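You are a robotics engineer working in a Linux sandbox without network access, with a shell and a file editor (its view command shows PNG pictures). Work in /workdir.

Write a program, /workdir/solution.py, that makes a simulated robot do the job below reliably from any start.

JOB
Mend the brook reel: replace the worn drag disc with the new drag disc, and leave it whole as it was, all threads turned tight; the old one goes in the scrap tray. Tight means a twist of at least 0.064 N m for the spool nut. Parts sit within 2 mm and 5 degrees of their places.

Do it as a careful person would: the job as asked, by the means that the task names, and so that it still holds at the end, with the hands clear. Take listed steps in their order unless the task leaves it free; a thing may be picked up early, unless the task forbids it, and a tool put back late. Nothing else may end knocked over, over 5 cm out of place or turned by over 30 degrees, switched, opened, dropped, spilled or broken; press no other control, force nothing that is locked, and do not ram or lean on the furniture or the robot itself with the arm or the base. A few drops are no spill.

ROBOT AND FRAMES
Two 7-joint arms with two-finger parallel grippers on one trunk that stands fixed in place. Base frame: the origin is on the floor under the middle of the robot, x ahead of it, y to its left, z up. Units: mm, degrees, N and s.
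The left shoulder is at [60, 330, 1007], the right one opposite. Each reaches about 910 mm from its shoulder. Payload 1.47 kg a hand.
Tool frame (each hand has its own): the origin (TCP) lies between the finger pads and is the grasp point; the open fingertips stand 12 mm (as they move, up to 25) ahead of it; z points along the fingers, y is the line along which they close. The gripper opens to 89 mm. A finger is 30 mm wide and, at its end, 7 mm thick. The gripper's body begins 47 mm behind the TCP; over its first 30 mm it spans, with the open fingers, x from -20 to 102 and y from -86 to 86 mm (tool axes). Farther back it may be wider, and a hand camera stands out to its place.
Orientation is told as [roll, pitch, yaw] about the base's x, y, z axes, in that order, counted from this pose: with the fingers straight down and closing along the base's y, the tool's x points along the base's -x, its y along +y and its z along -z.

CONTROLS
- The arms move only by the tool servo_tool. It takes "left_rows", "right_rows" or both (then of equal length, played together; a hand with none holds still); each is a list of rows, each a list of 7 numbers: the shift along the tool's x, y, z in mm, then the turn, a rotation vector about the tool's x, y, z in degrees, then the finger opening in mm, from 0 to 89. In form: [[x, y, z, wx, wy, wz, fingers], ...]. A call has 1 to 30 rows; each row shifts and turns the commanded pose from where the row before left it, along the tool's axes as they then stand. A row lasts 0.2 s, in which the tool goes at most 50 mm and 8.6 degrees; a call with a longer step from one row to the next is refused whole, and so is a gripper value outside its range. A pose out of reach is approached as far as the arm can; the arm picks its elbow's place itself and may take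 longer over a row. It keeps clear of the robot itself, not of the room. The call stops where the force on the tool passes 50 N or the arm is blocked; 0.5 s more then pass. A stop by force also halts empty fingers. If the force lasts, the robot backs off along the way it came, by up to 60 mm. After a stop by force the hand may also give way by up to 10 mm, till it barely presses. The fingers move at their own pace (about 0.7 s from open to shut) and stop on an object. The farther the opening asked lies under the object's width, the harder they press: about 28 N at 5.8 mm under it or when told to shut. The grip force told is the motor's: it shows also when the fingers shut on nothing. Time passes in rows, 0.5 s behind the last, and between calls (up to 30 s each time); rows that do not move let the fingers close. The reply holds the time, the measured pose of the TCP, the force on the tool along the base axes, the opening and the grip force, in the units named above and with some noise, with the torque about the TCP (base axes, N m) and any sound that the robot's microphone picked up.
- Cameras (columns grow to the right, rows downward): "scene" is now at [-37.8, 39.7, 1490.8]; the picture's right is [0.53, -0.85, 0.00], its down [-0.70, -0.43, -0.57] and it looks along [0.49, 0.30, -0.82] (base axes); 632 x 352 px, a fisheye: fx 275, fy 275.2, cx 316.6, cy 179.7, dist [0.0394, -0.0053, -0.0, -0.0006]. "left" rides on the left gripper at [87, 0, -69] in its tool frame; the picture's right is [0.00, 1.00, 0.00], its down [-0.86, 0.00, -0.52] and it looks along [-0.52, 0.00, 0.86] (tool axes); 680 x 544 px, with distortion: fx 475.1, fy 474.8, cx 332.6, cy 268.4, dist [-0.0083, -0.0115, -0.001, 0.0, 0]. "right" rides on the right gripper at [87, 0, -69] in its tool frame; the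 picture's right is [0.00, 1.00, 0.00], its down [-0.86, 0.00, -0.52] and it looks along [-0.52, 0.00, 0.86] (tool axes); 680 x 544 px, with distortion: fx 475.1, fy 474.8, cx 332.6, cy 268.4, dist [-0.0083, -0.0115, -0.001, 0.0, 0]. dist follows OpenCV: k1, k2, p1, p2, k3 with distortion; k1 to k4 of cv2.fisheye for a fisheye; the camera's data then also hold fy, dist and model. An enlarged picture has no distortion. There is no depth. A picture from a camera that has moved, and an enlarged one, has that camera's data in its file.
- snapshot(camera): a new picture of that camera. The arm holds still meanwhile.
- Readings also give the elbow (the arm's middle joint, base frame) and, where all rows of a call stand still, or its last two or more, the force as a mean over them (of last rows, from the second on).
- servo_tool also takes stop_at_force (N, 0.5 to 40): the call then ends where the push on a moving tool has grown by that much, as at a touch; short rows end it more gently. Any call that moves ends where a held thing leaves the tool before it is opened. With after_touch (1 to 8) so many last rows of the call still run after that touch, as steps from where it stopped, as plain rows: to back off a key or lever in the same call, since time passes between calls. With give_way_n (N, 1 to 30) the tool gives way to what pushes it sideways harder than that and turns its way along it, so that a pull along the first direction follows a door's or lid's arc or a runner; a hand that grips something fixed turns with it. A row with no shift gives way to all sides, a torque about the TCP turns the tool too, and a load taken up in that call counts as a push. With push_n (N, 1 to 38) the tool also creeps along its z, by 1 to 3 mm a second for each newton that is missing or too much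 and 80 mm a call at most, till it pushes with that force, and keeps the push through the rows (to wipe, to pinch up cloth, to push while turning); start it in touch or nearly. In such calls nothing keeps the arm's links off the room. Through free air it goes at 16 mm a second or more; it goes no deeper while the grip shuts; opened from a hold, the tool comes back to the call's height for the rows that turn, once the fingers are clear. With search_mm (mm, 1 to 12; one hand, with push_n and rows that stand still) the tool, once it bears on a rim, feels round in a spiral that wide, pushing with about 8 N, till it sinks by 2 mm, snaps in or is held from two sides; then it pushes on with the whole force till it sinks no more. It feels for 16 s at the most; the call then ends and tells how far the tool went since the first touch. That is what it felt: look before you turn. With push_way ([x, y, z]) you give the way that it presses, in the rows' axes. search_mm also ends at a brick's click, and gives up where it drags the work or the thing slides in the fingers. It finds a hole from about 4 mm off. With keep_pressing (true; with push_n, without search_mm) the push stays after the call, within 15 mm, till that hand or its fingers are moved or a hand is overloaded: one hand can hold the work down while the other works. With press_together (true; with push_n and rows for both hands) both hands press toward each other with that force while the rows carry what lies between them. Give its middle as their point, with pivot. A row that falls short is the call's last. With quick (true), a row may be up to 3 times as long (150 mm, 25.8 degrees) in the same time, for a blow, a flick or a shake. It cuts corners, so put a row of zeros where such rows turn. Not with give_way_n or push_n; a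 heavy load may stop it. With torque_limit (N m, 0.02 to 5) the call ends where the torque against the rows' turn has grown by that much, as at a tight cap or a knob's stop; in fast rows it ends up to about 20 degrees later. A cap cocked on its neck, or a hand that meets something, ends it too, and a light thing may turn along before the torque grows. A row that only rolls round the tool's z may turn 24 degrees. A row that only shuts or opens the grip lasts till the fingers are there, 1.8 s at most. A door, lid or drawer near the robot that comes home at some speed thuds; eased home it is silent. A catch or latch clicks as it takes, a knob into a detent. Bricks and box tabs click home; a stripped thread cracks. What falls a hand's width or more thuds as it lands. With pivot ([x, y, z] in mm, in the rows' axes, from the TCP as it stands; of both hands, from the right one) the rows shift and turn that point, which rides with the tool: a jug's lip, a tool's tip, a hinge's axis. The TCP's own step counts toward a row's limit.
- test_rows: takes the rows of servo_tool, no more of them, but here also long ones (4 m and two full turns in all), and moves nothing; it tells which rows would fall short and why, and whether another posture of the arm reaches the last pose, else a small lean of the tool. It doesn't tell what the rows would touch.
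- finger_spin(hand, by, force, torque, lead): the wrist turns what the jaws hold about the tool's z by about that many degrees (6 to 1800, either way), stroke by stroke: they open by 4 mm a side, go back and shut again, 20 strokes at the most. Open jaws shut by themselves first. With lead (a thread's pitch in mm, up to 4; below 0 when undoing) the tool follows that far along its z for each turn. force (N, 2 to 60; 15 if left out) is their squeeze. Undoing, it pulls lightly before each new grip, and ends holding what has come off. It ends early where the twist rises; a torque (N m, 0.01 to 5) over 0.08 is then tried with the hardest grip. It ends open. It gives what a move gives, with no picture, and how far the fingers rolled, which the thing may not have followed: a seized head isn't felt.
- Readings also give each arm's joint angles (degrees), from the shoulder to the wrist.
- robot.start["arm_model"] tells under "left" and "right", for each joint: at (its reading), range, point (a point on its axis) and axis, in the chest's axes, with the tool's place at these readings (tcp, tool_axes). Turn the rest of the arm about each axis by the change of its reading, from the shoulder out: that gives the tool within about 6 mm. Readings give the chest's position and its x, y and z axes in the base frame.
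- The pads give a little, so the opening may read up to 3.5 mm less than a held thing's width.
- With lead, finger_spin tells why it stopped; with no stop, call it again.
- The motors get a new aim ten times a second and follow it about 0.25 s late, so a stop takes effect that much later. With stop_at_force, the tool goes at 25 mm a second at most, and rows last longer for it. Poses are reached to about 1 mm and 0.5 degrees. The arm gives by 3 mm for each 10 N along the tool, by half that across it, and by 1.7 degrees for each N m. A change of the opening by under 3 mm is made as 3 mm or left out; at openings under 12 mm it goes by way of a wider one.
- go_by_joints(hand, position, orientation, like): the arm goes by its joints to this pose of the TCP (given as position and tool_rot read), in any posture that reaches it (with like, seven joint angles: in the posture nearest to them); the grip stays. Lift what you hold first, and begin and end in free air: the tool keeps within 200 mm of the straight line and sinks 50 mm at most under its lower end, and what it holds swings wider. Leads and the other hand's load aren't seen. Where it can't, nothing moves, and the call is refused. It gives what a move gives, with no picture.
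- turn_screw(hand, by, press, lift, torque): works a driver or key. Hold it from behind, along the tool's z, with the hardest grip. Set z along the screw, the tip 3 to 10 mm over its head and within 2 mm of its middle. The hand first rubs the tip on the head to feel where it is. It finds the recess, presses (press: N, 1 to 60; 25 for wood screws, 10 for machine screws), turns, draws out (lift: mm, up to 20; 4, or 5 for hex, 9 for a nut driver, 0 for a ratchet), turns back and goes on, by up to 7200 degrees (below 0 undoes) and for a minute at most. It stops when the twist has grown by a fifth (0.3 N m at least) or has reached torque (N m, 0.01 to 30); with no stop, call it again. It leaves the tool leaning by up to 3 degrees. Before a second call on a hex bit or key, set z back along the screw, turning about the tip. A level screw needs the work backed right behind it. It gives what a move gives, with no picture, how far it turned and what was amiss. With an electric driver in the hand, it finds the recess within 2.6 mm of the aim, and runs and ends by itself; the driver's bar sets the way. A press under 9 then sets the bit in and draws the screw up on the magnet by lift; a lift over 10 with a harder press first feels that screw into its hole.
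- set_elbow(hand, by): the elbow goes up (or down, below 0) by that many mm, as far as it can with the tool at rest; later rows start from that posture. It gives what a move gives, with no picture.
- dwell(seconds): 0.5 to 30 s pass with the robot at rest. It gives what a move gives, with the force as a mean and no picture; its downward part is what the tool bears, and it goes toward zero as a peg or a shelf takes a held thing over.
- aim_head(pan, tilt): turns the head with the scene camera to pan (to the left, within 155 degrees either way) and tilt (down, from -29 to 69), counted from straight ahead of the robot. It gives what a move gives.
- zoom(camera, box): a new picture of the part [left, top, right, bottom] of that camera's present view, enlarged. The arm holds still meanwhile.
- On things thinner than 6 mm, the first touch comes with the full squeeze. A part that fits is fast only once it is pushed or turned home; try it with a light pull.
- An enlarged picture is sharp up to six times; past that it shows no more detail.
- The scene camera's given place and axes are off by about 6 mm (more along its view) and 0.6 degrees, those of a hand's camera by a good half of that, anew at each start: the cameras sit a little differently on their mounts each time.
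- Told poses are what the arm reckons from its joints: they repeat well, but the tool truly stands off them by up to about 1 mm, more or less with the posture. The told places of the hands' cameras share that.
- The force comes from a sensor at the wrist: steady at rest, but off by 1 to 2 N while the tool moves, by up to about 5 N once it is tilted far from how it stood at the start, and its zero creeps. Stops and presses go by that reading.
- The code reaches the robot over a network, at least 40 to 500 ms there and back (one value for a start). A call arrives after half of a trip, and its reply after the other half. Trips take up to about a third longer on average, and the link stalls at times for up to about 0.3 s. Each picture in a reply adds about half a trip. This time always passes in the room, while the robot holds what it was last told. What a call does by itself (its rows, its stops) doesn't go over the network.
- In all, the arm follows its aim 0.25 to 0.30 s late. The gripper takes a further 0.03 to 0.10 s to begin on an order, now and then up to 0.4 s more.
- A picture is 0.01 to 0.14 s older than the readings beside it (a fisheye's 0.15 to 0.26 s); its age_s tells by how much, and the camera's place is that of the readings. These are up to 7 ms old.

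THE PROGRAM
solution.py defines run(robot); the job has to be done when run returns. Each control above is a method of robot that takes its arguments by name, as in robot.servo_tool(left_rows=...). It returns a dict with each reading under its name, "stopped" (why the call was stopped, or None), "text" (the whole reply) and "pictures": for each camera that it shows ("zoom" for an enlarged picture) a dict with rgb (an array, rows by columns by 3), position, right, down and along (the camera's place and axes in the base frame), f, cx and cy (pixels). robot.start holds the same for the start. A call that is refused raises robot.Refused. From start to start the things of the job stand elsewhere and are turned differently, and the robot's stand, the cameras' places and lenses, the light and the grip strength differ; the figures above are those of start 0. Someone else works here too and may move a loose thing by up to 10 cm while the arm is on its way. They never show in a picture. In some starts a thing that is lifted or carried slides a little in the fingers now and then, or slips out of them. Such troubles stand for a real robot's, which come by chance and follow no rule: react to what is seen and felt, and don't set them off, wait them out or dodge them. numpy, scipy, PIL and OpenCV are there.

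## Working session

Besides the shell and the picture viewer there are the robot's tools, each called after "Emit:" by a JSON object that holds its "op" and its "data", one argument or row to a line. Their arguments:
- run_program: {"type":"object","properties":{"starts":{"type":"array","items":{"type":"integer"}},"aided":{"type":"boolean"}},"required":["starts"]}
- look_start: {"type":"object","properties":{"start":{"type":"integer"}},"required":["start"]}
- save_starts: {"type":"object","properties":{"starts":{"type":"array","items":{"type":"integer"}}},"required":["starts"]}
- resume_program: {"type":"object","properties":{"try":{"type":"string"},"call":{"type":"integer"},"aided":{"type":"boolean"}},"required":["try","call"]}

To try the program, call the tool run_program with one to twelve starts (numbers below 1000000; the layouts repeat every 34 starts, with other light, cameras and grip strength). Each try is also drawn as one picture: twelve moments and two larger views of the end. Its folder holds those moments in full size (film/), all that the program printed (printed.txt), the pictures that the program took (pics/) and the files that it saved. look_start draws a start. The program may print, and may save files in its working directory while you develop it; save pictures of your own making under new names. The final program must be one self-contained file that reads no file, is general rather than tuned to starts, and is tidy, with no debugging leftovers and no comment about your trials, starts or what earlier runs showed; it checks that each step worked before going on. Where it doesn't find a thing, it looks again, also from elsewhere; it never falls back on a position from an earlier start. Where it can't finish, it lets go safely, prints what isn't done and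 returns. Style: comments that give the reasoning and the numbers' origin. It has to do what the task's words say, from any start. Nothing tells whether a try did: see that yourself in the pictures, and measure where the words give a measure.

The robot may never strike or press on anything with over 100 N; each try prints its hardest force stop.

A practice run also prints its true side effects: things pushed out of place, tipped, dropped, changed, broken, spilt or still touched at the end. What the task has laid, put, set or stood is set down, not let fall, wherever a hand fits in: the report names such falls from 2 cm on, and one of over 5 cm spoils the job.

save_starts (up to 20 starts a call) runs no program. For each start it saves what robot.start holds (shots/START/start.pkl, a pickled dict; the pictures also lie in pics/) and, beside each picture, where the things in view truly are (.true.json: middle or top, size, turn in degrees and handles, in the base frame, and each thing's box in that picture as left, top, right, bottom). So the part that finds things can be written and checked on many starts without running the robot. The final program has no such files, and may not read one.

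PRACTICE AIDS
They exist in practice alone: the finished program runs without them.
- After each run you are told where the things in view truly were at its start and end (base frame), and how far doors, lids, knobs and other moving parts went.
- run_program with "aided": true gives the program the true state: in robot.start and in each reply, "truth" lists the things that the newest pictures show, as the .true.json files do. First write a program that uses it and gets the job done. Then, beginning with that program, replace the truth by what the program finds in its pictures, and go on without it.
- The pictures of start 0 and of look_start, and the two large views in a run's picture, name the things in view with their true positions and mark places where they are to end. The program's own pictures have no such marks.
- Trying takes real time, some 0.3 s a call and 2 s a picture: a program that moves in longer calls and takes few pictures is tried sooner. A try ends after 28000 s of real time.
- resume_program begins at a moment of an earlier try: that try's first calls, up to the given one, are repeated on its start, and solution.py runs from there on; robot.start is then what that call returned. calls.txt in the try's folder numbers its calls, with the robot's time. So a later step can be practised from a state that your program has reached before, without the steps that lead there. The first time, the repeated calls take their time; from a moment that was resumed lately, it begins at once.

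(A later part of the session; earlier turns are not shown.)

View /workdir/dev/o.png

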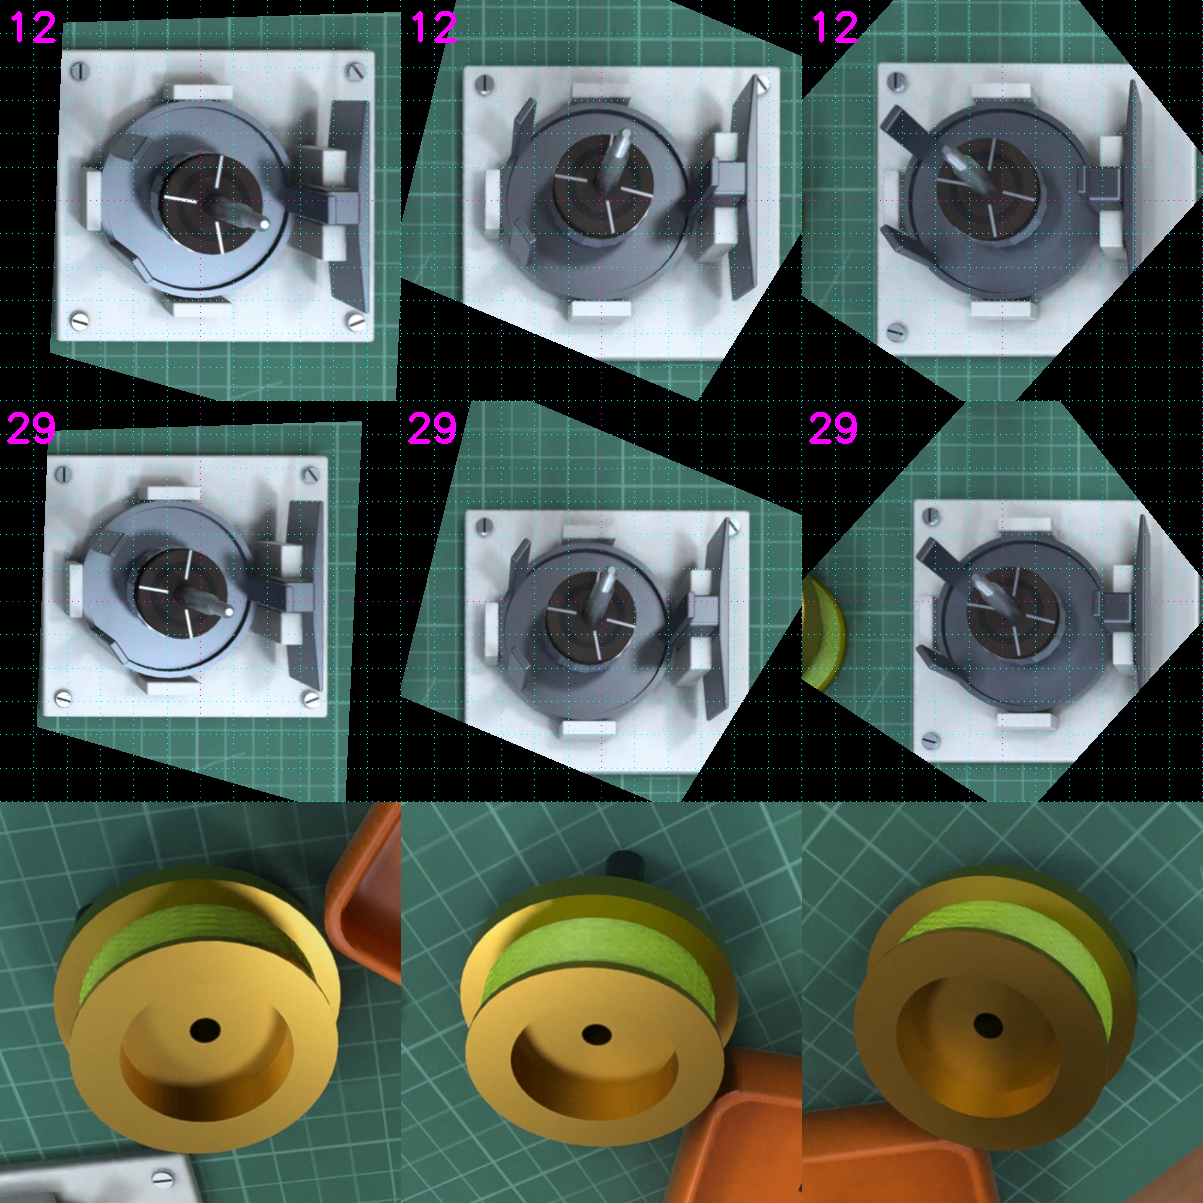

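```bash
cd /workdir && wc -l src/*.py && cat src/10_head.py src/20_parts.py src/30_vision.py
```

```text
   71 src/10_head.py
   38 src/20_parts.py
  266 src/30_vision.py
  173 src/40_arm.py
  202 src/50_bench.py
  376 src/60_job.py
 1126 total
"""Mend the brook reel: change its drag disc and leave the reel whole and tight."""
from dataclasses import dataclass

import cv2
import numpy as np
from scipy.ndimage import gaussian_filter1d
from scipy.optimize import least_squares
from scipy.spatial.transform import Rotation

UP = np.array([0.0, 0.0, 1.0])


def turn(axis, degrees):
    """Rotation matrix about an axis of any length."""
    axis = np.asarray(axis, float)
    return Rotation.from_rotvec(axis / np.linalg.norm(axis) * degrees, degrees=True).as_matrix()


def from_rotvec(degrees):
    return Rotation.from_rotvec(degrees, degrees=True).as_matrix()


def to_rotvec(matrix):
    return Rotation.from_matrix(matrix).as_rotvec(degrees=True)


def wrap(degrees):
    return (degrees + 180.0) % 360.0 - 180.0


def heading(degrees):
    """Level unit vector at that angle from the base's x."""
    return np.array([np.cos(np.radians(degrees)), np.sin(np.radians(degrees)), 0.0])


def apart(a, b):
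    """Distance of two points seen from above."""
    return float(np.hypot(a[0] - b[0], a[1] - b[1]))


@dataclass
class Pose:
    """A rigid frame. A part's frame lies in the middle of its top face, with z out of that face."""
    R: np.ndarray
    t: np.ndarray

    def __matmul__(self, other):
        return Pose(self.R @ other.R, self.R @ other.t + self.t)

    def inverse(self):
        return Pose(self.R.T, -self.R.T @ self.t)

    def apply(self, points):
        return np.asarray(points, float) @ self.R.T + self.t

    def shifted(self, by):
        return Pose(self.R, self.t + by)

    @property
    def tilt(self):
        return float(np.degrees(np.arccos(np.clip(self.R[2, 2], -1, 1))))

    @property
    def yaw(self):
        return float(np.degrees(np.arctan2(self.R[1, 0], self.R[0, 0])))


def upright(point, yaw=0.0):
    return Pose(turn(UP, yaw), np.array(point, float))




# Sizes are in mm. Widths are what the fingers read on the parts; circles and heights are measured
# in enlarged pictures of this make of reel. No position is given here: all are found by looking.
@dataclass(eq=False)
class Part:
    name: str
    width: float        # across the rim that the fingers take
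    height: float       # from its foot to its top face
    seat: float         # height of its top face over the bench when it sits in the reel
    tone: tuple         # weights of R, G and B that set its face off from what is around
    rings: np.ndarray   # circles on its face: x, y, radius, sign of the tone's step outward, wall
    shade: tuple = (0.0, np.inf)    # range of its face's brightness, as a share of the ground's
    depth: float = 0.0  # how far the fingertips go down its side
    spare: float = 0.0  # how much wider than it the fingers open


def dots(count, first, orbit, radius):
    """Dark dots printed round the spool's face; the knob stands in the place of dot 0."""
    return [(*(orbit * heading(k * 360 / count)[:2]), radius, 1, 0) for k in range(first, count)]


# A wall (+1 a rim, -1 a hole) has nearly its face's colour, so only edges that hide it are used.
# The nut is taken by its upper half, so that the fingertips pass over the spool's knob (top at 48).
NUT = Part("spool nut", 15.6, 18.0, 54.0, (1, -1, 0), np.array([(0, 0, 7.23, -1, 0)]), depth=9.5, spare=9.0)
# The spool is held by its 6 mm flange with 10 mm to spare, still 5 mm over the cradle's lugs.
SPOOL = Part("spool", 59.5, 25.0, 36.0, (1, 0, 0), np.array(dots(12, 1, 23.4, 3.12) + dots(10, 0, 14.45, 2.34)),
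             depth=16.0, spare=12.0)
# Between the frame's pillars the fingers have room to open 4 mm a side round a disc.
NEW = Part("new drag disc", 29.5, 8.0, 20.0, (1, 0, -0.5), np.array([(0, 0, 14.0, -1, 1), (0, 0, 3.2, 1, -1)]),
           shade=(0.55, np.inf), depth=6.7, spare=8.0)
WORN = Part("worn drag disc", 29.5, 8.0, 20.0, (0.4, 0.6, 0), np.array([(0, 0, 14.0, 1, 1)]),
            shade=(0.0, 0.62), depth=6.7, spare=8.0)
SPINDLE = Part("spindle", 4.0, 31.0, 43.0, (0.2, 0.3, 0.5), np.array([(0, 0, 1.0, -1, 0)]))   # its bright tip
KNOB = (23.4, 0.0, 12.0)    # the top of the spool's knob, from the middle of its face
THREAD_TURNS = 6.0      # 4.2 mm of thread at the 0.7 mm pitch of an M4
TIGHT = 0.064           # N m, from the job
TRAY_SIZE, TRAY_HEIGHT, TRAY_WALL = (100.0, 80.0), 22.0, 4.0


def camera_pose(picture):
    return Pose(np.array([picture[k] for k in ("right", "down", "along")], float).T,
                np.array(picture["position"], float))


def project(lens, camera, points):
    """Pixels of base-frame points, by OpenCV's lens model; points far off the axis get -1."""
    q = camera.inverse().apply(points)
    x, y = np.moveaxis(q[..., :2] / np.maximum(q[..., 2:], 1e-3), -1, 0)
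    k1, k2, p1, p2, k3 = lens.get("dist", (0, 0, 0, 0, 0))
    r2 = np.minimum(x * x + y * y, 2.0)
    gain = 1 + r2 * (k1 + r2 * (k2 + r2 * k3))
    u = lens["f"] * (x * gain + 2 * p1 * x * y + p2 * (r2 + 2 * x * x)) + lens["cx"]
    v = lens.get("fy", lens["f"]) * (y * gain + p1 * (r2 + 2 * y * y) + 2 * p2 * x * y) + lens["cy"]
    return np.where((r2 < 2.0)[..., None], np.stack([u, v], -1), -1).astype(np.float32)


class View:
    """One picture of a hand camera, with the camera's pose put right by its calibrated mount."""

    def __init__(self, picture, mount):
        self.picture = picture
        self.rgb = np.asarray(picture["rgb"], np.float32)
        self.told = camera_pose(picture)
        self.camera = self.told @ mount

    def grain(self, point):
        """Millimetres that one pixel covers at a point."""
        return float(np.linalg.norm(point - self.camera.t) / self.picture["f"])

    def meet(self, point, height):
        """Where the line of sight through a point passes a height."""
        sight = point - self.camera.t
        return point + sight * (height - point[2]) / sight[2]

    def sample(self, points, spacing=0.0):
        """Colours at a 2-D array of points, blurred to suit their spacing; NaN outside the picture."""
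        blur = 0.5 * spacing / self.grain(points.reshape(-1, 3).mean(0))
        rgb = cv2.GaussianBlur(self.rgb, (0, 0), blur) if blur > 0.6 else self.rgb
        pixels = project(self.picture, self.camera, points)
        return cv2.remap(rgb, pixels, None, cv2.INTER_LINEAR, borderValue=(np.nan,) * 3)

    def plan(self, plane, half, spacing):
        """The picture laid flat on a plane, where circles are round: its points and their colours."""
        steps = np.arange(-half, half + spacing / 2, spacing)
        x, y = np.meshgrid(steps, steps)
        points = plane.apply(np.stack([x, y, np.zeros_like(x)], -1))
        return points, self.sample(points, spacing)

    def colour(self, pose, radius):
        """Median colour along a circle round a pose."""
        circle = pose.apply([[radius * heading(angle) for angle in range(0, 360, 6)]])
        return np.median(np.nan_to_num(self.sample(circle)[0]), axis=0)


def ring_points(part, gap, eye):
    """Points about gap apart on those of the part's edges that are clean as seen from eye (part frame).

    Returns each point's circle and its outward direction.
    """
    counts = np.maximum(24, (2 * np.pi * part.rings[:, 2] / gap).astype(int))
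    angles = np.concatenate([np.arange(n) * 2 * np.pi / n for n in counts])
    rings, outward = np.repeat(part.rings, counts, axis=0), np.stack([np.cos(angles), np.sin(angles)], -1)
    # A wall that is seen under less than 0.1 rad is too thin in the picture to shift the edge much.
    wall_seen = rings[:, 4] * (outward @ eye[:2] - rings[:, 2]) > 0.1 * eye[2]
    return rings[~wall_seen], outward[~wall_seen]


def trace(view, part, pose, reach):
    """Find each circle's edge within reach of where the pose puts it.

    Returns the rays to the edge points (camera frame), their circles, and how many were sought.
    """
    rings, outward = ring_points(part, 0.8, pose.inverse().apply(view.camera.t))
    step = max(0.04, view.grain(pose.t) / 3)
    offsets = np.arange(-reach - 8 * step, reach + 8.5 * step, step)

    def at(offset):
        flat = rings[:, None, :2] + outward[:, None] * (rings[:, 2:3] + offset)[..., None]
        return pose.apply(np.concatenate([flat, np.zeros_like(flat[..., :1])], -1))

    tone = view.sample(at(offsets[None])) @ np.array(part.tone, np.float32)
    slope = np.nan_to_num(gaussian_filter1d(tone, 2.5, axis=1, order=1) * rings[:, 3:4])
    best = slope[:, 8:-8].argmax(1) + 8
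    before, peak, after = (slope[np.arange(len(best)), best + k] for k in (-1, 0, 1))
    # A slope of 1 is a step of some 8 grey levels, which is above the grain of these cameras.
    found = (peak > 1.0) & (peak >= before) & (peak >= after)
    nudge = 0.5 * (after - before) / np.maximum(2 * peak - before - after, 1e-6)
    edges = at((offsets[best] + step * np.clip(nudge, -0.5, 0.5))[:, None])[:, 0]
    return view.camera.inverse().apply(edges[found]), rings[found], len(rings)


def misfit(camera, pose, rays, rings):
    """How far (mm) each ray meets the part's face from its circle."""
    eye = pose.inverse() @ camera
    rays = rays @ eye.R.T
    hits = eye.t[:2] - rays[:, :2] * (eye.t[2] / rays[:, 2:])
    return np.linalg.norm(hits - rings[:, :2], axis=1) - rings[:, 2]


def fit(views, part, guess, free_height=False, free_tilt=False):
    """Fit the part's circles to the edges in the views. Returns its pose and the share of edge that fits."""
    free = np.array([True, True, free_height, free_tilt, free_tilt, part is SPOOL])
    slack = max(0.15, 0.5 * max(view.grain(guess.t) for view in views))
    reach = min(2.0, part.width / 8)
    pose = guess

    def moved(values):
        step = np.zeros(6)
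        step[free] = values
        return pose @ Pose(from_rotvec(step[3:]), step[:3])

    def errors(values):
        trial = moved(values)
        return np.concatenate([misfit(v.camera, trial, rays, rings) for v, (rays, rings, _) in zip(views, edges)])

    for width in (reach, max(reach / 2, 3 * slack), 3 * slack):
        if min(pose.inverse().apply(view.camera.t)[2] for view in views) < 10:
            return pose, 0.0            # the face is turned away from a camera
        edges = [trace(view, part, pose, width) for view in views]
        if sum(len(rays) for rays, _, _ in edges) < 12:
            return pose, 0.0
        result = least_squares(errors, np.zeros(free.sum()), loss="cauchy", f_scale=max(slack, width / 4),
                               max_nfev=30)
        pose = moved(result.x)
    return pose, float(np.sum(np.abs(result.fun) < 1.5 * slack) / sum(n for _, _, n in edges))


def spot(view, part, plane, half, count=3):
    """Likely poses of a part whose face lies in a plane, within half of that plane's origin.

    Each place is scored by how well the tone's gradient points across the part's circles there.
    """
    spacing = max(min(0.3, part.width / 30), view.grain(plane.t), half / 450)
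    points, rgb = view.plan(plane, half + part.width / 2, spacing)
    tone = cv2.GaussianBlur(rgb @ np.array(part.tone, np.float32), (0, 0), 1.0)
    slope = np.nan_to_num(np.stack(np.gradient(tone)[::-1]))
    slope /= np.hypot(*slope) + 3.0          # faint edges count nearly as much as glaring ones
    rings, outward = ring_points(part, spacing, plane.inverse().apply(view.camera.t))
    size = int(part.width / 2 / spacing) + 2

    def stencil(yaw):
        spin = turn(UP, yaw)[:2, :2]
        cells = np.rint((rings[:, :2] + outward * rings[:, 2:3]) @ spin.T / spacing).astype(int) + size
        kernels = np.zeros((2, 2 * size + 1, 2 * size + 1), np.float32)
        for kernel, weights in zip(kernels, (outward @ spin.T * rings[:, 3:4]).T):
            np.add.at(kernel, (cells[:, 1], cells[:, 0]), weights / len(rings))
        return kernels

    # The spool's outer dots repeat every 30 degrees; that places it, and its turn is settled after.
    yaws = range(0, 30, 4) if part is SPOOL else [0]
    score = np.max([sum(cv2.filter2D(s, -1, k) for s, k in zip(slope, stencil(yaw))) for yaw in yaws], axis=0)
    score[:size], score[-size:], score[:, :size], score[:, -size:] = -1, -1, -1, -1
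    poses = []
    for _ in range(count):
        row, column = np.unravel_index(score.argmax(), score.shape)
        if score[row, column] < 0.1:
            break
        pose = Pose(plane.R, points[row, column])
        if part is SPOOL:
            patch = slope[:, row - size:row + size + 1, column - size:column + size + 1]
            yaw = max(range(0, 360, 2), key=lambda angle: np.sum(patch * stencil(angle)))
            pose = pose @ upright((0, 0, 0), yaw)
        poses.append(pose)
        cv2.circle(score, (int(column), int(row)), size // 2, -1, -1)
    return poses


def has_shade(view, part, pose):
    """Tell the light cork disc from the dark worn one by their green, against the ground's."""
    face, ground = (view.colour(pose, share * part.width)[1] + 1 for share in (0.25, 0.75))
    return part.shade[0] <= face / ground <= part.shade[1]


def candidates(view, part, plane, half, count=3):
    """Poses near a plane at which a part fits the view at least roughly, the best first."""
    fits = [fit([view], part, pose, free_height=part is not SPINDLE) for pose in spot(view, part, plane, half, count)]
    fits = [(pose, share) for pose, share in fits if share > 0.35 and has_shade(view, part, pose)]
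    return [pose for pose, _ in sorted(fits, key=lambda found: -found[1])]


def triangulate(views, poses):
    """The point nearest to the lines of sight from each view to its pose."""
    sights = [(pose.t - view.camera.t) / np.linalg.norm(pose.t - view.camera.t) for view, pose in zip(views, poses)]
    across = [np.eye(3) - np.outer(sight, sight) for sight in sights]
    return np.linalg.solve(sum(across), sum(a @ view.camera.t for a, view in zip(across, views)))


def calibrate(sightings, guess, known=False):
    """The camera's true seat on its mount, from (view, pose) pairs of the spool in the reel.

    Turning the wrist between the views shows where the camera sits across the tool. Along the tool
    only a known height shows it, so the guess must have the spool's true height.
    Returns the mount (camera frame), the spool's pose and the median misfit in mm.
    """
    edges = [trace(view, SPOOL, pose, 0.5)[:2] for view, pose in sightings]
    # The mounts are told to sit within some 4 mm and 0.4 degrees; that holds what the views leave open.
    spread = np.array([4, 4, 4, 0.4, 0.4, 0.4, 50, 50, 50])

    def unpack(x):
        return Pose(from_rotvec(x[3:6]), x[:3]), guess if known else guess @ upright((x[6], x[7], 0), x[8])

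    def errors(x):
        mount, pose = unpack(x)
        return np.concatenate([misfit(view.told @ mount, pose, *edge) for (view, _), edge in zip(sightings, edges)]
                              + [0.2 * x / spread])

    rough = least_squares(errors, np.zeros(9), loss="soft_l1")
    result = least_squares(errors, rough.x, loss="cauchy", f_scale=0.2)
    return *unpack(result.x), float(np.median(np.abs(result.fun)))


def foot_direction(views, point):
    """Direction from the spindle to the reel's foot; point is the middle of the white cradle plate.

    The plate's edges give four directions. It reaches out 58 mm under the foot, and 46 at most elsewhere.
    Of views from several sides the brightest counts, since the spool hides a part of the plate in each.
    """
    edges = 0j
    for view in views:
        points, rgb = view.plan(upright(point), 65, 0.5)
        down, across = np.nan_to_num(np.gradient(cv2.GaussianBlur(rgb.min(-1), (0, 0), 1.5)))
        slope = (across + 1j * down) * (np.linalg.norm(points - point, axis=-1) > 40)
        edges += np.sum(np.abs(slope) ** 2 * np.exp(4j * np.angle(slope)))

    def whiteness(angle):
        strip = upright(point, angle).apply([[(52, y, 0) for y in range(-40, 41, 2)]])
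        return np.max([np.nan_to_num(view.sample(strip).min(-1)) for view in views], axis=0).mean()

    return max((wrap(np.degrees(np.angle(edges)) / 4 + 90 * k) for k in range(4)), key=whiteness)


def find_tray(view, point, half):
    """Pose of the floor of the orange tray (x along it), if it shows whole near a point on the bench."""
    spacing = 1.5
    points, rgb = view.plan(upright(point + UP * TRAY_HEIGHT * 0.7), half, spacing)
    red, green, blue = np.moveaxis(np.nan_to_num(rgb), -1, 0)
    # Redder than the gold spool, yellower than the nut, and stronger in colour than wood or cork.
    orange = (red > 1.35 * green) & (green > 1.25 * blue) & (red > 2.9 * blue) & (red > 50)
    orange = cv2.morphologyEx(orange.astype(np.uint8), cv2.MORPH_OPEN, np.ones((2, 2), np.uint8))
    orange = cv2.morphologyEx(orange, cv2.MORPH_CLOSE, np.ones((5, 5), np.uint8))
    for outline in cv2.findContours(orange, cv2.RETR_EXTERNAL, cv2.CHAIN_APPROX_SIMPLE)[0]:
        centre, sides, angle = cv2.minAreaRect(outline)
        excess = np.sort(sides)[::-1] * spacing - TRAY_SIZE
        filled = cv2.contourArea(outline) > 0.6 * sides[0] * sides[1]
        # Seen aslant, its near wall adds to the outline.
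        if filled and excess.min() > -9 and excess.max() < 18:
            middle = points[0, 0, :2] + spacing * np.array(centre)
            return upright((*middle, point[2] + TRAY_WALL), angle + (0 if sides[0] > sides[1] else 90))
    return None


def free_room(view, point, half):
    """Points of the bench round a point, and how far each is from anything that is not bare green mat."""
    spacing = 2.0
    points, rgb = view.plan(upright(point), half, spacing)
    rgb = np.nan_to_num(rgb)
    hue = rgb / (rgb.sum(-1, keepdims=True) + 1)        # shadows leave this nearly alone
    green = (hue[..., 1] > hue[..., 0] + 0.05) & (hue[..., 1] > hue[..., 2] - 0.03)
    if not green.any():
        return points, np.zeros(green.shape)
    bare = np.linalg.norm(hue - np.median(hue[green], axis=0), axis=-1) < 0.06
    bare = cv2.medianBlur(np.pad(bare, 1).astype(np.uint8), 5)     # drops the mat's grid lines
    return points, spacing * cv2.distanceTransform(bare, cv2.DIST_L2, 5)[1:-1, 1:-1]
```

```bash
cd /workdir && cat src/40_arm.py
```

```text
class Mishap(Exception):
    """A step did not work; it can be tried again after a fresh look."""


class Stuck(Exception):
    """The job cannot be finished."""


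DOWN = np.diag([-1.0, 1.0, -1.0])   # tool axes at roll, pitch and yaw 0
STILL = (0.0,) * 6                  # a row that does not move
REACH = 712.0       # of an upright tool near bench height, from the shoulder: 649 + 76 at the wrist, less a margin
MOST_LEAN = 24.0    # leant farther, the gripper's camera side comes down to the things on the bench


def tool_turn(yaw, lean=0.0):
    """Tool axes with the fingers down, leant away from the camera's side by lean."""
    return turn(UP, yaw) @ turn((0, 1, 0), -lean) @ DOWN


def finger_length(opening):
    """How far the fingertips stand ahead of the TCP; measured by touching the bench at these openings."""
    return float(np.interp(opening, [0, 16, 30, 45, 59, 70, 89], [24.4, 25.3, 24.9, 23.7, 21.4, 18.7, 12.3]))


class Arm:
    """One arm with its gripper and camera. Moves start from the measured pose, so errors do not add up."""

    def __init__(self, robot, side):
        self.robot, self.side = robot, side
        self.sign = 1 if side == "left" else -1
        self.reply = robot.start
        self.shoulder = np.array(robot.start["chest position"]) + (60, 330 * self.sign, 0)
        self.lens = robot.start["pictures"][side]
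        self.told_mount = self.pose.inverse() @ camera_pose(self.lens)
        self.mount = Pose(np.eye(3), np.zeros(3))
        self.opening = 89.0
        self.load = None        # the part in the fingers
        self.grasp = None       # its pose in the tool frame
        self.parked = False

    def read(self, name):
        return self.reply[f"{self.side}_{name}"]

    @property
    def pose(self):
        axes = Rotation.from_euler("xyz", self.read("tool_rot"), degrees=True).as_matrix() @ DOWN
        return Pose(axes, np.array(self.read("position"), float))

    # ---- reach

    def outward(self, point):
        return float(np.degrees(np.arctan2(*(point - self.shoulder)[1::-1])))

    def easy_yaw(self, point):
        """The least inward yaw at a point that keeps the last joint off its stop (it meets it at 12 degrees)."""
        return self.outward(point) + 14 * self.sign

    def lean(self, point):
        """Outward lean needed to grip at a point. The 247 mm from wrist to TCP gain 4.2 mm a degree."""
        beyond = apart(point, self.shoulder) - REACH
        return 0.0 if beyond <= 0 else (beyond + 9) / 4.2

    def vantage(self, point, height, aside=0.0):
        """An upright pose over a point, or as near to that as the arm reaches, to look at it from."""
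        span = min(apart(point, self.shoulder), REACH - 10 - 0.15 * max(height - 80, 0))
        outward = self.outward(point)
        place = self.shoulder + span * heading(outward) + aside * heading(outward + 90)
        return Pose(tool_turn(self.easy_yaw(point)), np.array([*place[:2], point[2] + height]))

    # ---- motion

    def play(self, rows, **guard):
        """Run rows; those of six keep the present opening. Returns whether a guard stopped them."""
        rows = [[float(value) for value in (*row, self.opening)[:7]] for row in rows]
        self.parked = False
        for first in range(0, len(rows), 30):
            self.reply = self.robot.servo_tool(**{f"{self.side}_rows": rows[first:first + 30]}, **guard)
            stopped = self.reply["stopped"]
            # The pads read up to 3.5 mm under a part's width.
            if self.load and ("left the tool" in (stopped or "") or abs(self.read("width") - self.load.width) > 3.5):
                raise Mishap(f"the {self.load.name} is not in the fingers")
            if stopped and not guard:
                raise Mishap(f"the {self.side} arm was stopped: {stopped}")
            if stopped:
                return True
        return False

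    def move(self, goal, step=40.0, rest=0, **guard):
        """Go straight to a pose, by at most step mm and 8 degrees a row, and stand still for rest rows."""
        pose = self.pose
        shift, twist = pose.R.T @ (goal.t - pose.t), to_rotvec(pose.R.T @ goal.R)
        count = int(np.ceil(max(np.linalg.norm(shift) / step, np.linalg.norm(twist) / 8, 1)))
        rows = [[*(from_rotvec(twist * k / count).T @ shift / count), *(twist / count)] for k in range(count)]
        return self.play(rows + [STILL] * rest, **guard)

    def settle(self, goal, within):
        """Take up the joints' play, about 1 mm. Part steps do not overshoot when the play changes sides."""
        for _ in range(4):
            error = goal.t - self.pose.t
            if np.abs(error).max() <= within and np.abs(to_rotvec(self.pose.R.T @ goal.R)).max() < 0.8:
                return
            self.move(goal.shifted(-np.clip(0.35 * error, -0.4, 0.4)))
        if np.linalg.norm(goal.t - self.pose.t) > 3:
            raise Mishap(f"the {self.side} arm does not reach its aim")

    def rise(self, height, step=40.0):
        """Go straight up till the TCP is at least at that height."""
        if self.pose.t[2] < height - 1:
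            self.move(self.pose.shifted(UP * (height - self.pose.t[2])), step)

    def feel(self, goal, step=1.5, force=3.0):
        """Go slowly till a touch. 3 N is just above the sensor's error in motion; the servo's lag
        adds some 3 N for each mm of a row. Returns whether it touched."""
        way, before = goal.t - self.pose.t, np.array(self.read("contact_force"))
        stopped = self.move(goal, step, stop_at_force=force)
        # The guard counts from the start of each call, so it can miss a touch near a call's end.
        return stopped or (before - self.read("contact_force")) @ way > 2.5 * np.linalg.norm(way)

    def open(self, opening):
        self.load, self.opening = None, min(opening, 89.0)
        self.play([STILL])

    def grip(self, part, pose):
        """Close on a part that was seen at a pose. Asking for 10 mm less than its width gives the full force."""
        self.opening, self.load = part.width - 10, part
        self.grasp = self.pose.inverse() @ pose
        self.grasp.t[1] = 0     # the jaws draw it to their middle
        self.play([STILL] * 2)

    def roll(self, degrees, step=22.5, **guard):
        """Turn about the tool's z, clockwise as seen from above."""
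        count = int(np.ceil(abs(degrees) / step))
        return self.play([(0, 0, 0, 0, 0, degrees / count)] * count, **guard)

    def regrip(self, degrees, shift):
        """Let go of the load, roll, shift a little and grip again. The shifting row lets the arm catch up."""
        wide = self.load.width + self.load.spare
        self.play([(*STILL, wide)] + [(0, 0, 0, 0, 0, degrees / 4, wide)] * 4 + [(*shift, 0, 0, 0, wide), STILL])

    def park(self):
        """Up and back to the arm's own side, out of the other one's way, elbow up."""
        if self.parked:
            return
        home = Pose(tool_turn(25 * self.sign), self.shoulder + (400, 0, -10))
        self.rise(home.t[2] - 120)
        try:
            # With the wrist's joint near -150 the tool has half a turn of inward yaw ahead of it.
            self.reply = self.robot.go_by_joints(hand=self.side, position=home.t.tolist(),
                                                 orientation=[0, 0, 25 * self.sign], like=[0, 0, 0, 100, 0, 80, -150])
        except self.robot.Refused:
            self.move(home)
        self.parked = True

    # ---- camera

    def snapshot(self):
        return View(self.robot.snapshot(camera=self.side)["pictures"][self.side], self.mount)

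    def look(self, point, half):
        """An enlarged picture of what lies within half of a point."""
        camera = self.pose @ self.told_mount @ self.mount
        size = np.array(self.lens["rgb"].shape[1::-1])
        # Past six times, enlarging shows no more.
        share = np.clip(2 * half * self.lens["f"] / np.linalg.norm(point - camera.t) / size[1], 1 / 6, 1)
        corner = np.clip(project(self.lens, camera, point) - share * size / 2, 0, size * (1 - share))
        reply = self.robot.zoom(camera=self.side, box=[int(v) for v in (*corner, *(corner + share * size))])
        return View(reply["pictures"]["zoom"], self.mount)

    def tool_in(self, view):
        """The tool's pose when a picture was taken; the camera's data have more digits than the readings."""
        return view.told @ self.told_mount.inverse()
```

```bash
cd /workdir && cat src/50_bench.py
```

```text
class Bench:
    """The two arms and what they have seen: finds the reel, the loose parts, the tray and free room."""

    def __init__(self, robot):
        self.arms = [Arm(robot, "left"), Arm(robot, "right")]
        self.height = 730.0     # a usual bench, as a first guess; it is then felt on the nut
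        self.felt = False
        self.worker = None      # the arm nearer to the reel; only it reaches the reel upright
        self.reel = None        # pose of the spool's face as found
        self.spindle = None     # the spindle's axis at bench height; the reel has 1 mm of play in its cradle
        self.foot = None        # direction from the spindle to the reel's foot
        self.tray = None
        self.places = {}        # where each part was seen last

    def level(self, point, over=0.0):
        """The point that lies so high over the bench, above or below the given one."""
        return np.array([point[0], point[1], self.height + over])

    def nearest_arm(self, point):
        return min(self.arms, key=lambda arm: apart(point, arm.shoulder))

    def travel(self, arm, goal, opening=89.0):
        """Take an empty hand to a pose, with the fingertips 10 mm over the highest thing, the nut."""
        for other in self.arms:
            if other is not arm:
                other.park()
        safe = self.height + NUT.seat + 35
        if apart(arm.pose.t, goal.t) > 3:
            arm.rise(safe)
        arm.opening = opening
        if goal.t[2] < safe:
            arm.move(goal.shifted(UP * (safe - goal.t[2])))
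        arm.move(goal, rest=1)      # pictures are older than their poses, so the arm must be at rest

    def overview(self, arm, point):
        """A whole picture from 210 mm up. It shows some 200 mm to each side of the point and beyond it."""
        back = 60 * heading(arm.outward(point))
        self.travel(arm, arm.vantage(self.level(point) - back, 210))
        return arm.snapshot()

    def sweep(self, near):
        """Overviews of a point and then of the bench round it, near ones first: (arm, view, middle)."""
        grid = [np.array([x, y, self.height]) for x in (620, 740) for y in (-320, -160, 0, 160, 320)]
        for point in [self.level(near)] + sorted(grid, key=lambda point: apart(point, near)):
            arm = self.nearest_arm(point)
            yield arm, self.overview(arm, point), point + (40, 0, 0)

    # ---- the reel

    def find_reel(self):
        for arm in self.arms:
            arm.park()
        # The sweep starts in the middle of what both arms reach.
        for arm, view, middle in self.sweep(np.array([660.0, 0.0, 0.0])):
            for other_height in (0, 25, -25):
                plane = upright(self.level(middle, SPOOL.seat + other_height))
                for guess in candidates(view, SPOOL, plane, 240, 2):
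                    self.worker = self.nearest_arm(guess.t)
                    spool = self.study(self.worker, SPOOL, guess)
                    if spool is not None and spool.tilt < 5:
                        self.reel = upright(spool.t, spool.yaw)
                        self.height = spool.t[2] - SPOOL.seat
                        return
        raise Stuck("the reel was not found")

    def sight_spool(self, arm, poses):
        """Views of the spool in the reel from these tool poses, with its pose as each shows it."""
        sightings = []
        for pose in poses:
            self.travel(arm, pose)
            view = arm.look(self.reel.t, 60)
            for guess in spot(view, SPOOL, upright(self.reel.t), 15, 1):
                spool, share = fit([view], SPOOL, guess, True, True)
                if share > 0.5:
                    sightings.append((view, spool))
        if len(sightings) < max(len(poses) - 1, 2):
            raise Mishap("the spool is not seen well enough to calibrate a camera")
        return sightings

    def feel_height(self):
        """Touch the nut's top with nearly shut fingers. That gives all heights in the tool's own terms."""
        arm = self.worker
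        top = Pose(tool_turn(arm.easy_yaw(self.reel.t)), self.level(self.spindle, NUT.seat + finger_length(7)))
        self.travel(arm, top.shifted(UP * 14), opening=7)
        for _ in range(3):
            # The uncalibrated camera's heights are off by up to 8 mm. A second touch must bear out the first.
            if not arm.feel(top.shifted(UP * -10), step=1.0):
                break
            first = arm.pose.t[2]
            arm.rise(first + 3)
            if arm.feel(top.shifted(UP * -10), step=0.6) and abs(arm.pose.t[2] - first) < 0.7:
                self.height += arm.pose.t[2] - top.t[2]
                self.felt = True
                arm.rise(first + 10)
                return
        raise Mishap("the nut was not felt on the reel")

    def calibrate_cameras(self):
        """The cameras sit up to 8 mm off their told places; the spindle needs 1 mm. The spool is the target."""
        arm = self.worker
        yaw = arm.easy_yaw(self.reel.t)
        inward = -30 * heading(yaw)
        poses = [Pose(tool_turn(yaw + roll * arm.sign), self.reel.t + shift + UP * height) for roll, shift, height in
                 ((0, inward, 75), (0, 0, 55), (0, 0, 95), (40, 0, 75), (80, 0, 95), (80, 0, 55))]
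        sightings = self.sight_spool(arm, poses)
        self.spindle = self.level(calibrate(sightings, self.reel)[1].t)
        self.feel_height()
        arm.mount, self.reel, error = calibrate(sightings, upright(self.level(self.spindle, SPOOL.seat), self.reel.yaw))
        if error > 0.3:
            raise Mishap("the views of the spool do not agree")
        self.spindle = self.level(self.reel.t)
        self.foot = foot_direction([View(view.picture, arm.mount) for view, _ in sightings], self.spindle + UP * 5)
        for part in (NUT, SPOOL, WORN):
            self.places[part] = upright(self.level(self.spindle, part.seat), self.reel.yaw)

        helper = next(other for other in self.arms if other is not arm)
        poses = [helper.vantage(self.reel.t, height, aside) for height, aside in ((160, -25), (90, 25))]
        helper.mount, _, _ = calibrate(self.sight_spool(helper, poses), self.reel, known=True)

    def sight_spindle(self):
        """Look where the bare spindle now stands."""
        arm, tip = self.worker, self.level(self.spindle, SPINDLE.seat)
        for height, aside in ((70, 0), (95, 25), (95, -25)):
            self.travel(arm, arm.vantage(tip, height, aside))
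            view = arm.look(tip, 20)
            for guess in spot(view, SPINDLE, upright(tip), 4):
                pose, share = fit([view], SPINDLE, guess)
                if share > 0.75 and apart(pose.t, self.reel.t) < 4:
                    self.spindle = self.level(pose.t)
                    return
        raise Mishap("the spindle is not seen in its place")

    # ---- loose things

    def study(self, arm, part, guess):
        """The pose of a part that lies face up near a guess, from two close views; None if it is not there."""
        views, poses = [], []
        for aside in (-30, 30):
            self.travel(arm, arm.vantage(guess.t, 85, aside))
            views.append(arm.look(guess.t, part.width / 2 + 22))
            poses += candidates(views[-1], part, upright(guess.t), 20)[:1]
            if len(poses) < len(views):
                return None
        middle = triangulate(views, poses)
        # Two views give the height to about 1.5 mm; a part that near to a known height lies on it.
        for known in (part.height, part.seat):
            if self.felt and abs(middle[2] - self.height - known) < 2.5:
                middle[2] = self.height + known
        # Each view is fitted by itself, as the joints' play shifts them against each other.
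        fits = [fit([view], part, Pose(pose.R, view.meet(pose.t, middle[2]))) for view, pose in zip(views, poses)]
        if min(share for _, share in fits) < 0.6:
            tilted = [fit([view], part, pose, True, True) for view, (pose, _) in zip(views, fits)]
            if all(pose.tilt > 4 and share > 0.6 for pose, share in tilted):
                return Pose(tilted[0][0].R, triangulate(views, [pose for pose, _ in tilted]))
        if min(share for _, share in fits) < 0.45 or apart(fits[0][0].t, fits[1][0].t) > 2.5:
            return None
        return Pose(fits[0][0].R, (fits[0][0].t + fits[1][0].t) / 2)

    def locate(self, part, choose_arm):
        """Where a part is now: close up where it was last, else by a search. choose_arm maps a point to an arm."""
        def guesses():
            last = self.places.get(part)
            if last is not None:
                yield last
            for _, view, middle in self.sweep(self.spindle - (50, 0, 0) if last is None else last.t):
                yield from candidates(view, part, upright(self.level(middle, part.height)), 240)[:2]
                if last is not None:
                    yield from candidates(view, part, upright(self.level(self.spindle, part.seat)), 30)[:1]

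        for guess in guesses():
            arm = choose_arm(guess.t)
            if arm.lean(guess.t) < 2 * MOST_LEAN and -8 < guess.t[2] - self.height < 80:
                pose = self.study(arm, part, guess)
                if pose is not None and -3 < pose.t[2] - self.height - part.height < 50:
                    self.places[part] = pose
                    return pose
        raise Stuck(f"the {part.name} was not found")

    def locate_tray(self):
        for _, view, middle in self.sweep(self.spindle - (50, 0, 0) if self.tray is None else self.tray.t):
            tray = find_tray(view, middle, 280)
            if tray is not None:
                self.tray = tray
                return tray
        raise Stuck("the scrap tray was not found")

    def free_place(self, part, source, carrier, taker):
        """A place for a part on the bare mat, near source, that both these arms reach upright."""
        focus = self.level(source)
        for arm in (carrier, taker) * 5:
            focus -= max(apart(focus, arm.shoulder) - REACH + 50, 0) * heading(arm.outward(focus))
        points, room = free_room(self.overview(carrier, focus), focus, 220)
        # Beside the part there should be room for the open fingers, and some more for their knuckles.
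        score = 6 * np.minimum(room, part.width / 2 + 26) - np.linalg.norm(points - self.level(source), axis=-1)
        for arm in (carrier, taker):
            score[np.linalg.norm((points - arm.shoulder)[..., :2], axis=-1) > REACH - 12] = -np.inf
        score[room < part.width / 2 + 10] = -np.inf
        if np.isinf(score.max()):
            raise Mishap(f"there is no room on the mat for the {part.name}")
        return points[np.unravel_index(score.argmax(), score.shape)]
```

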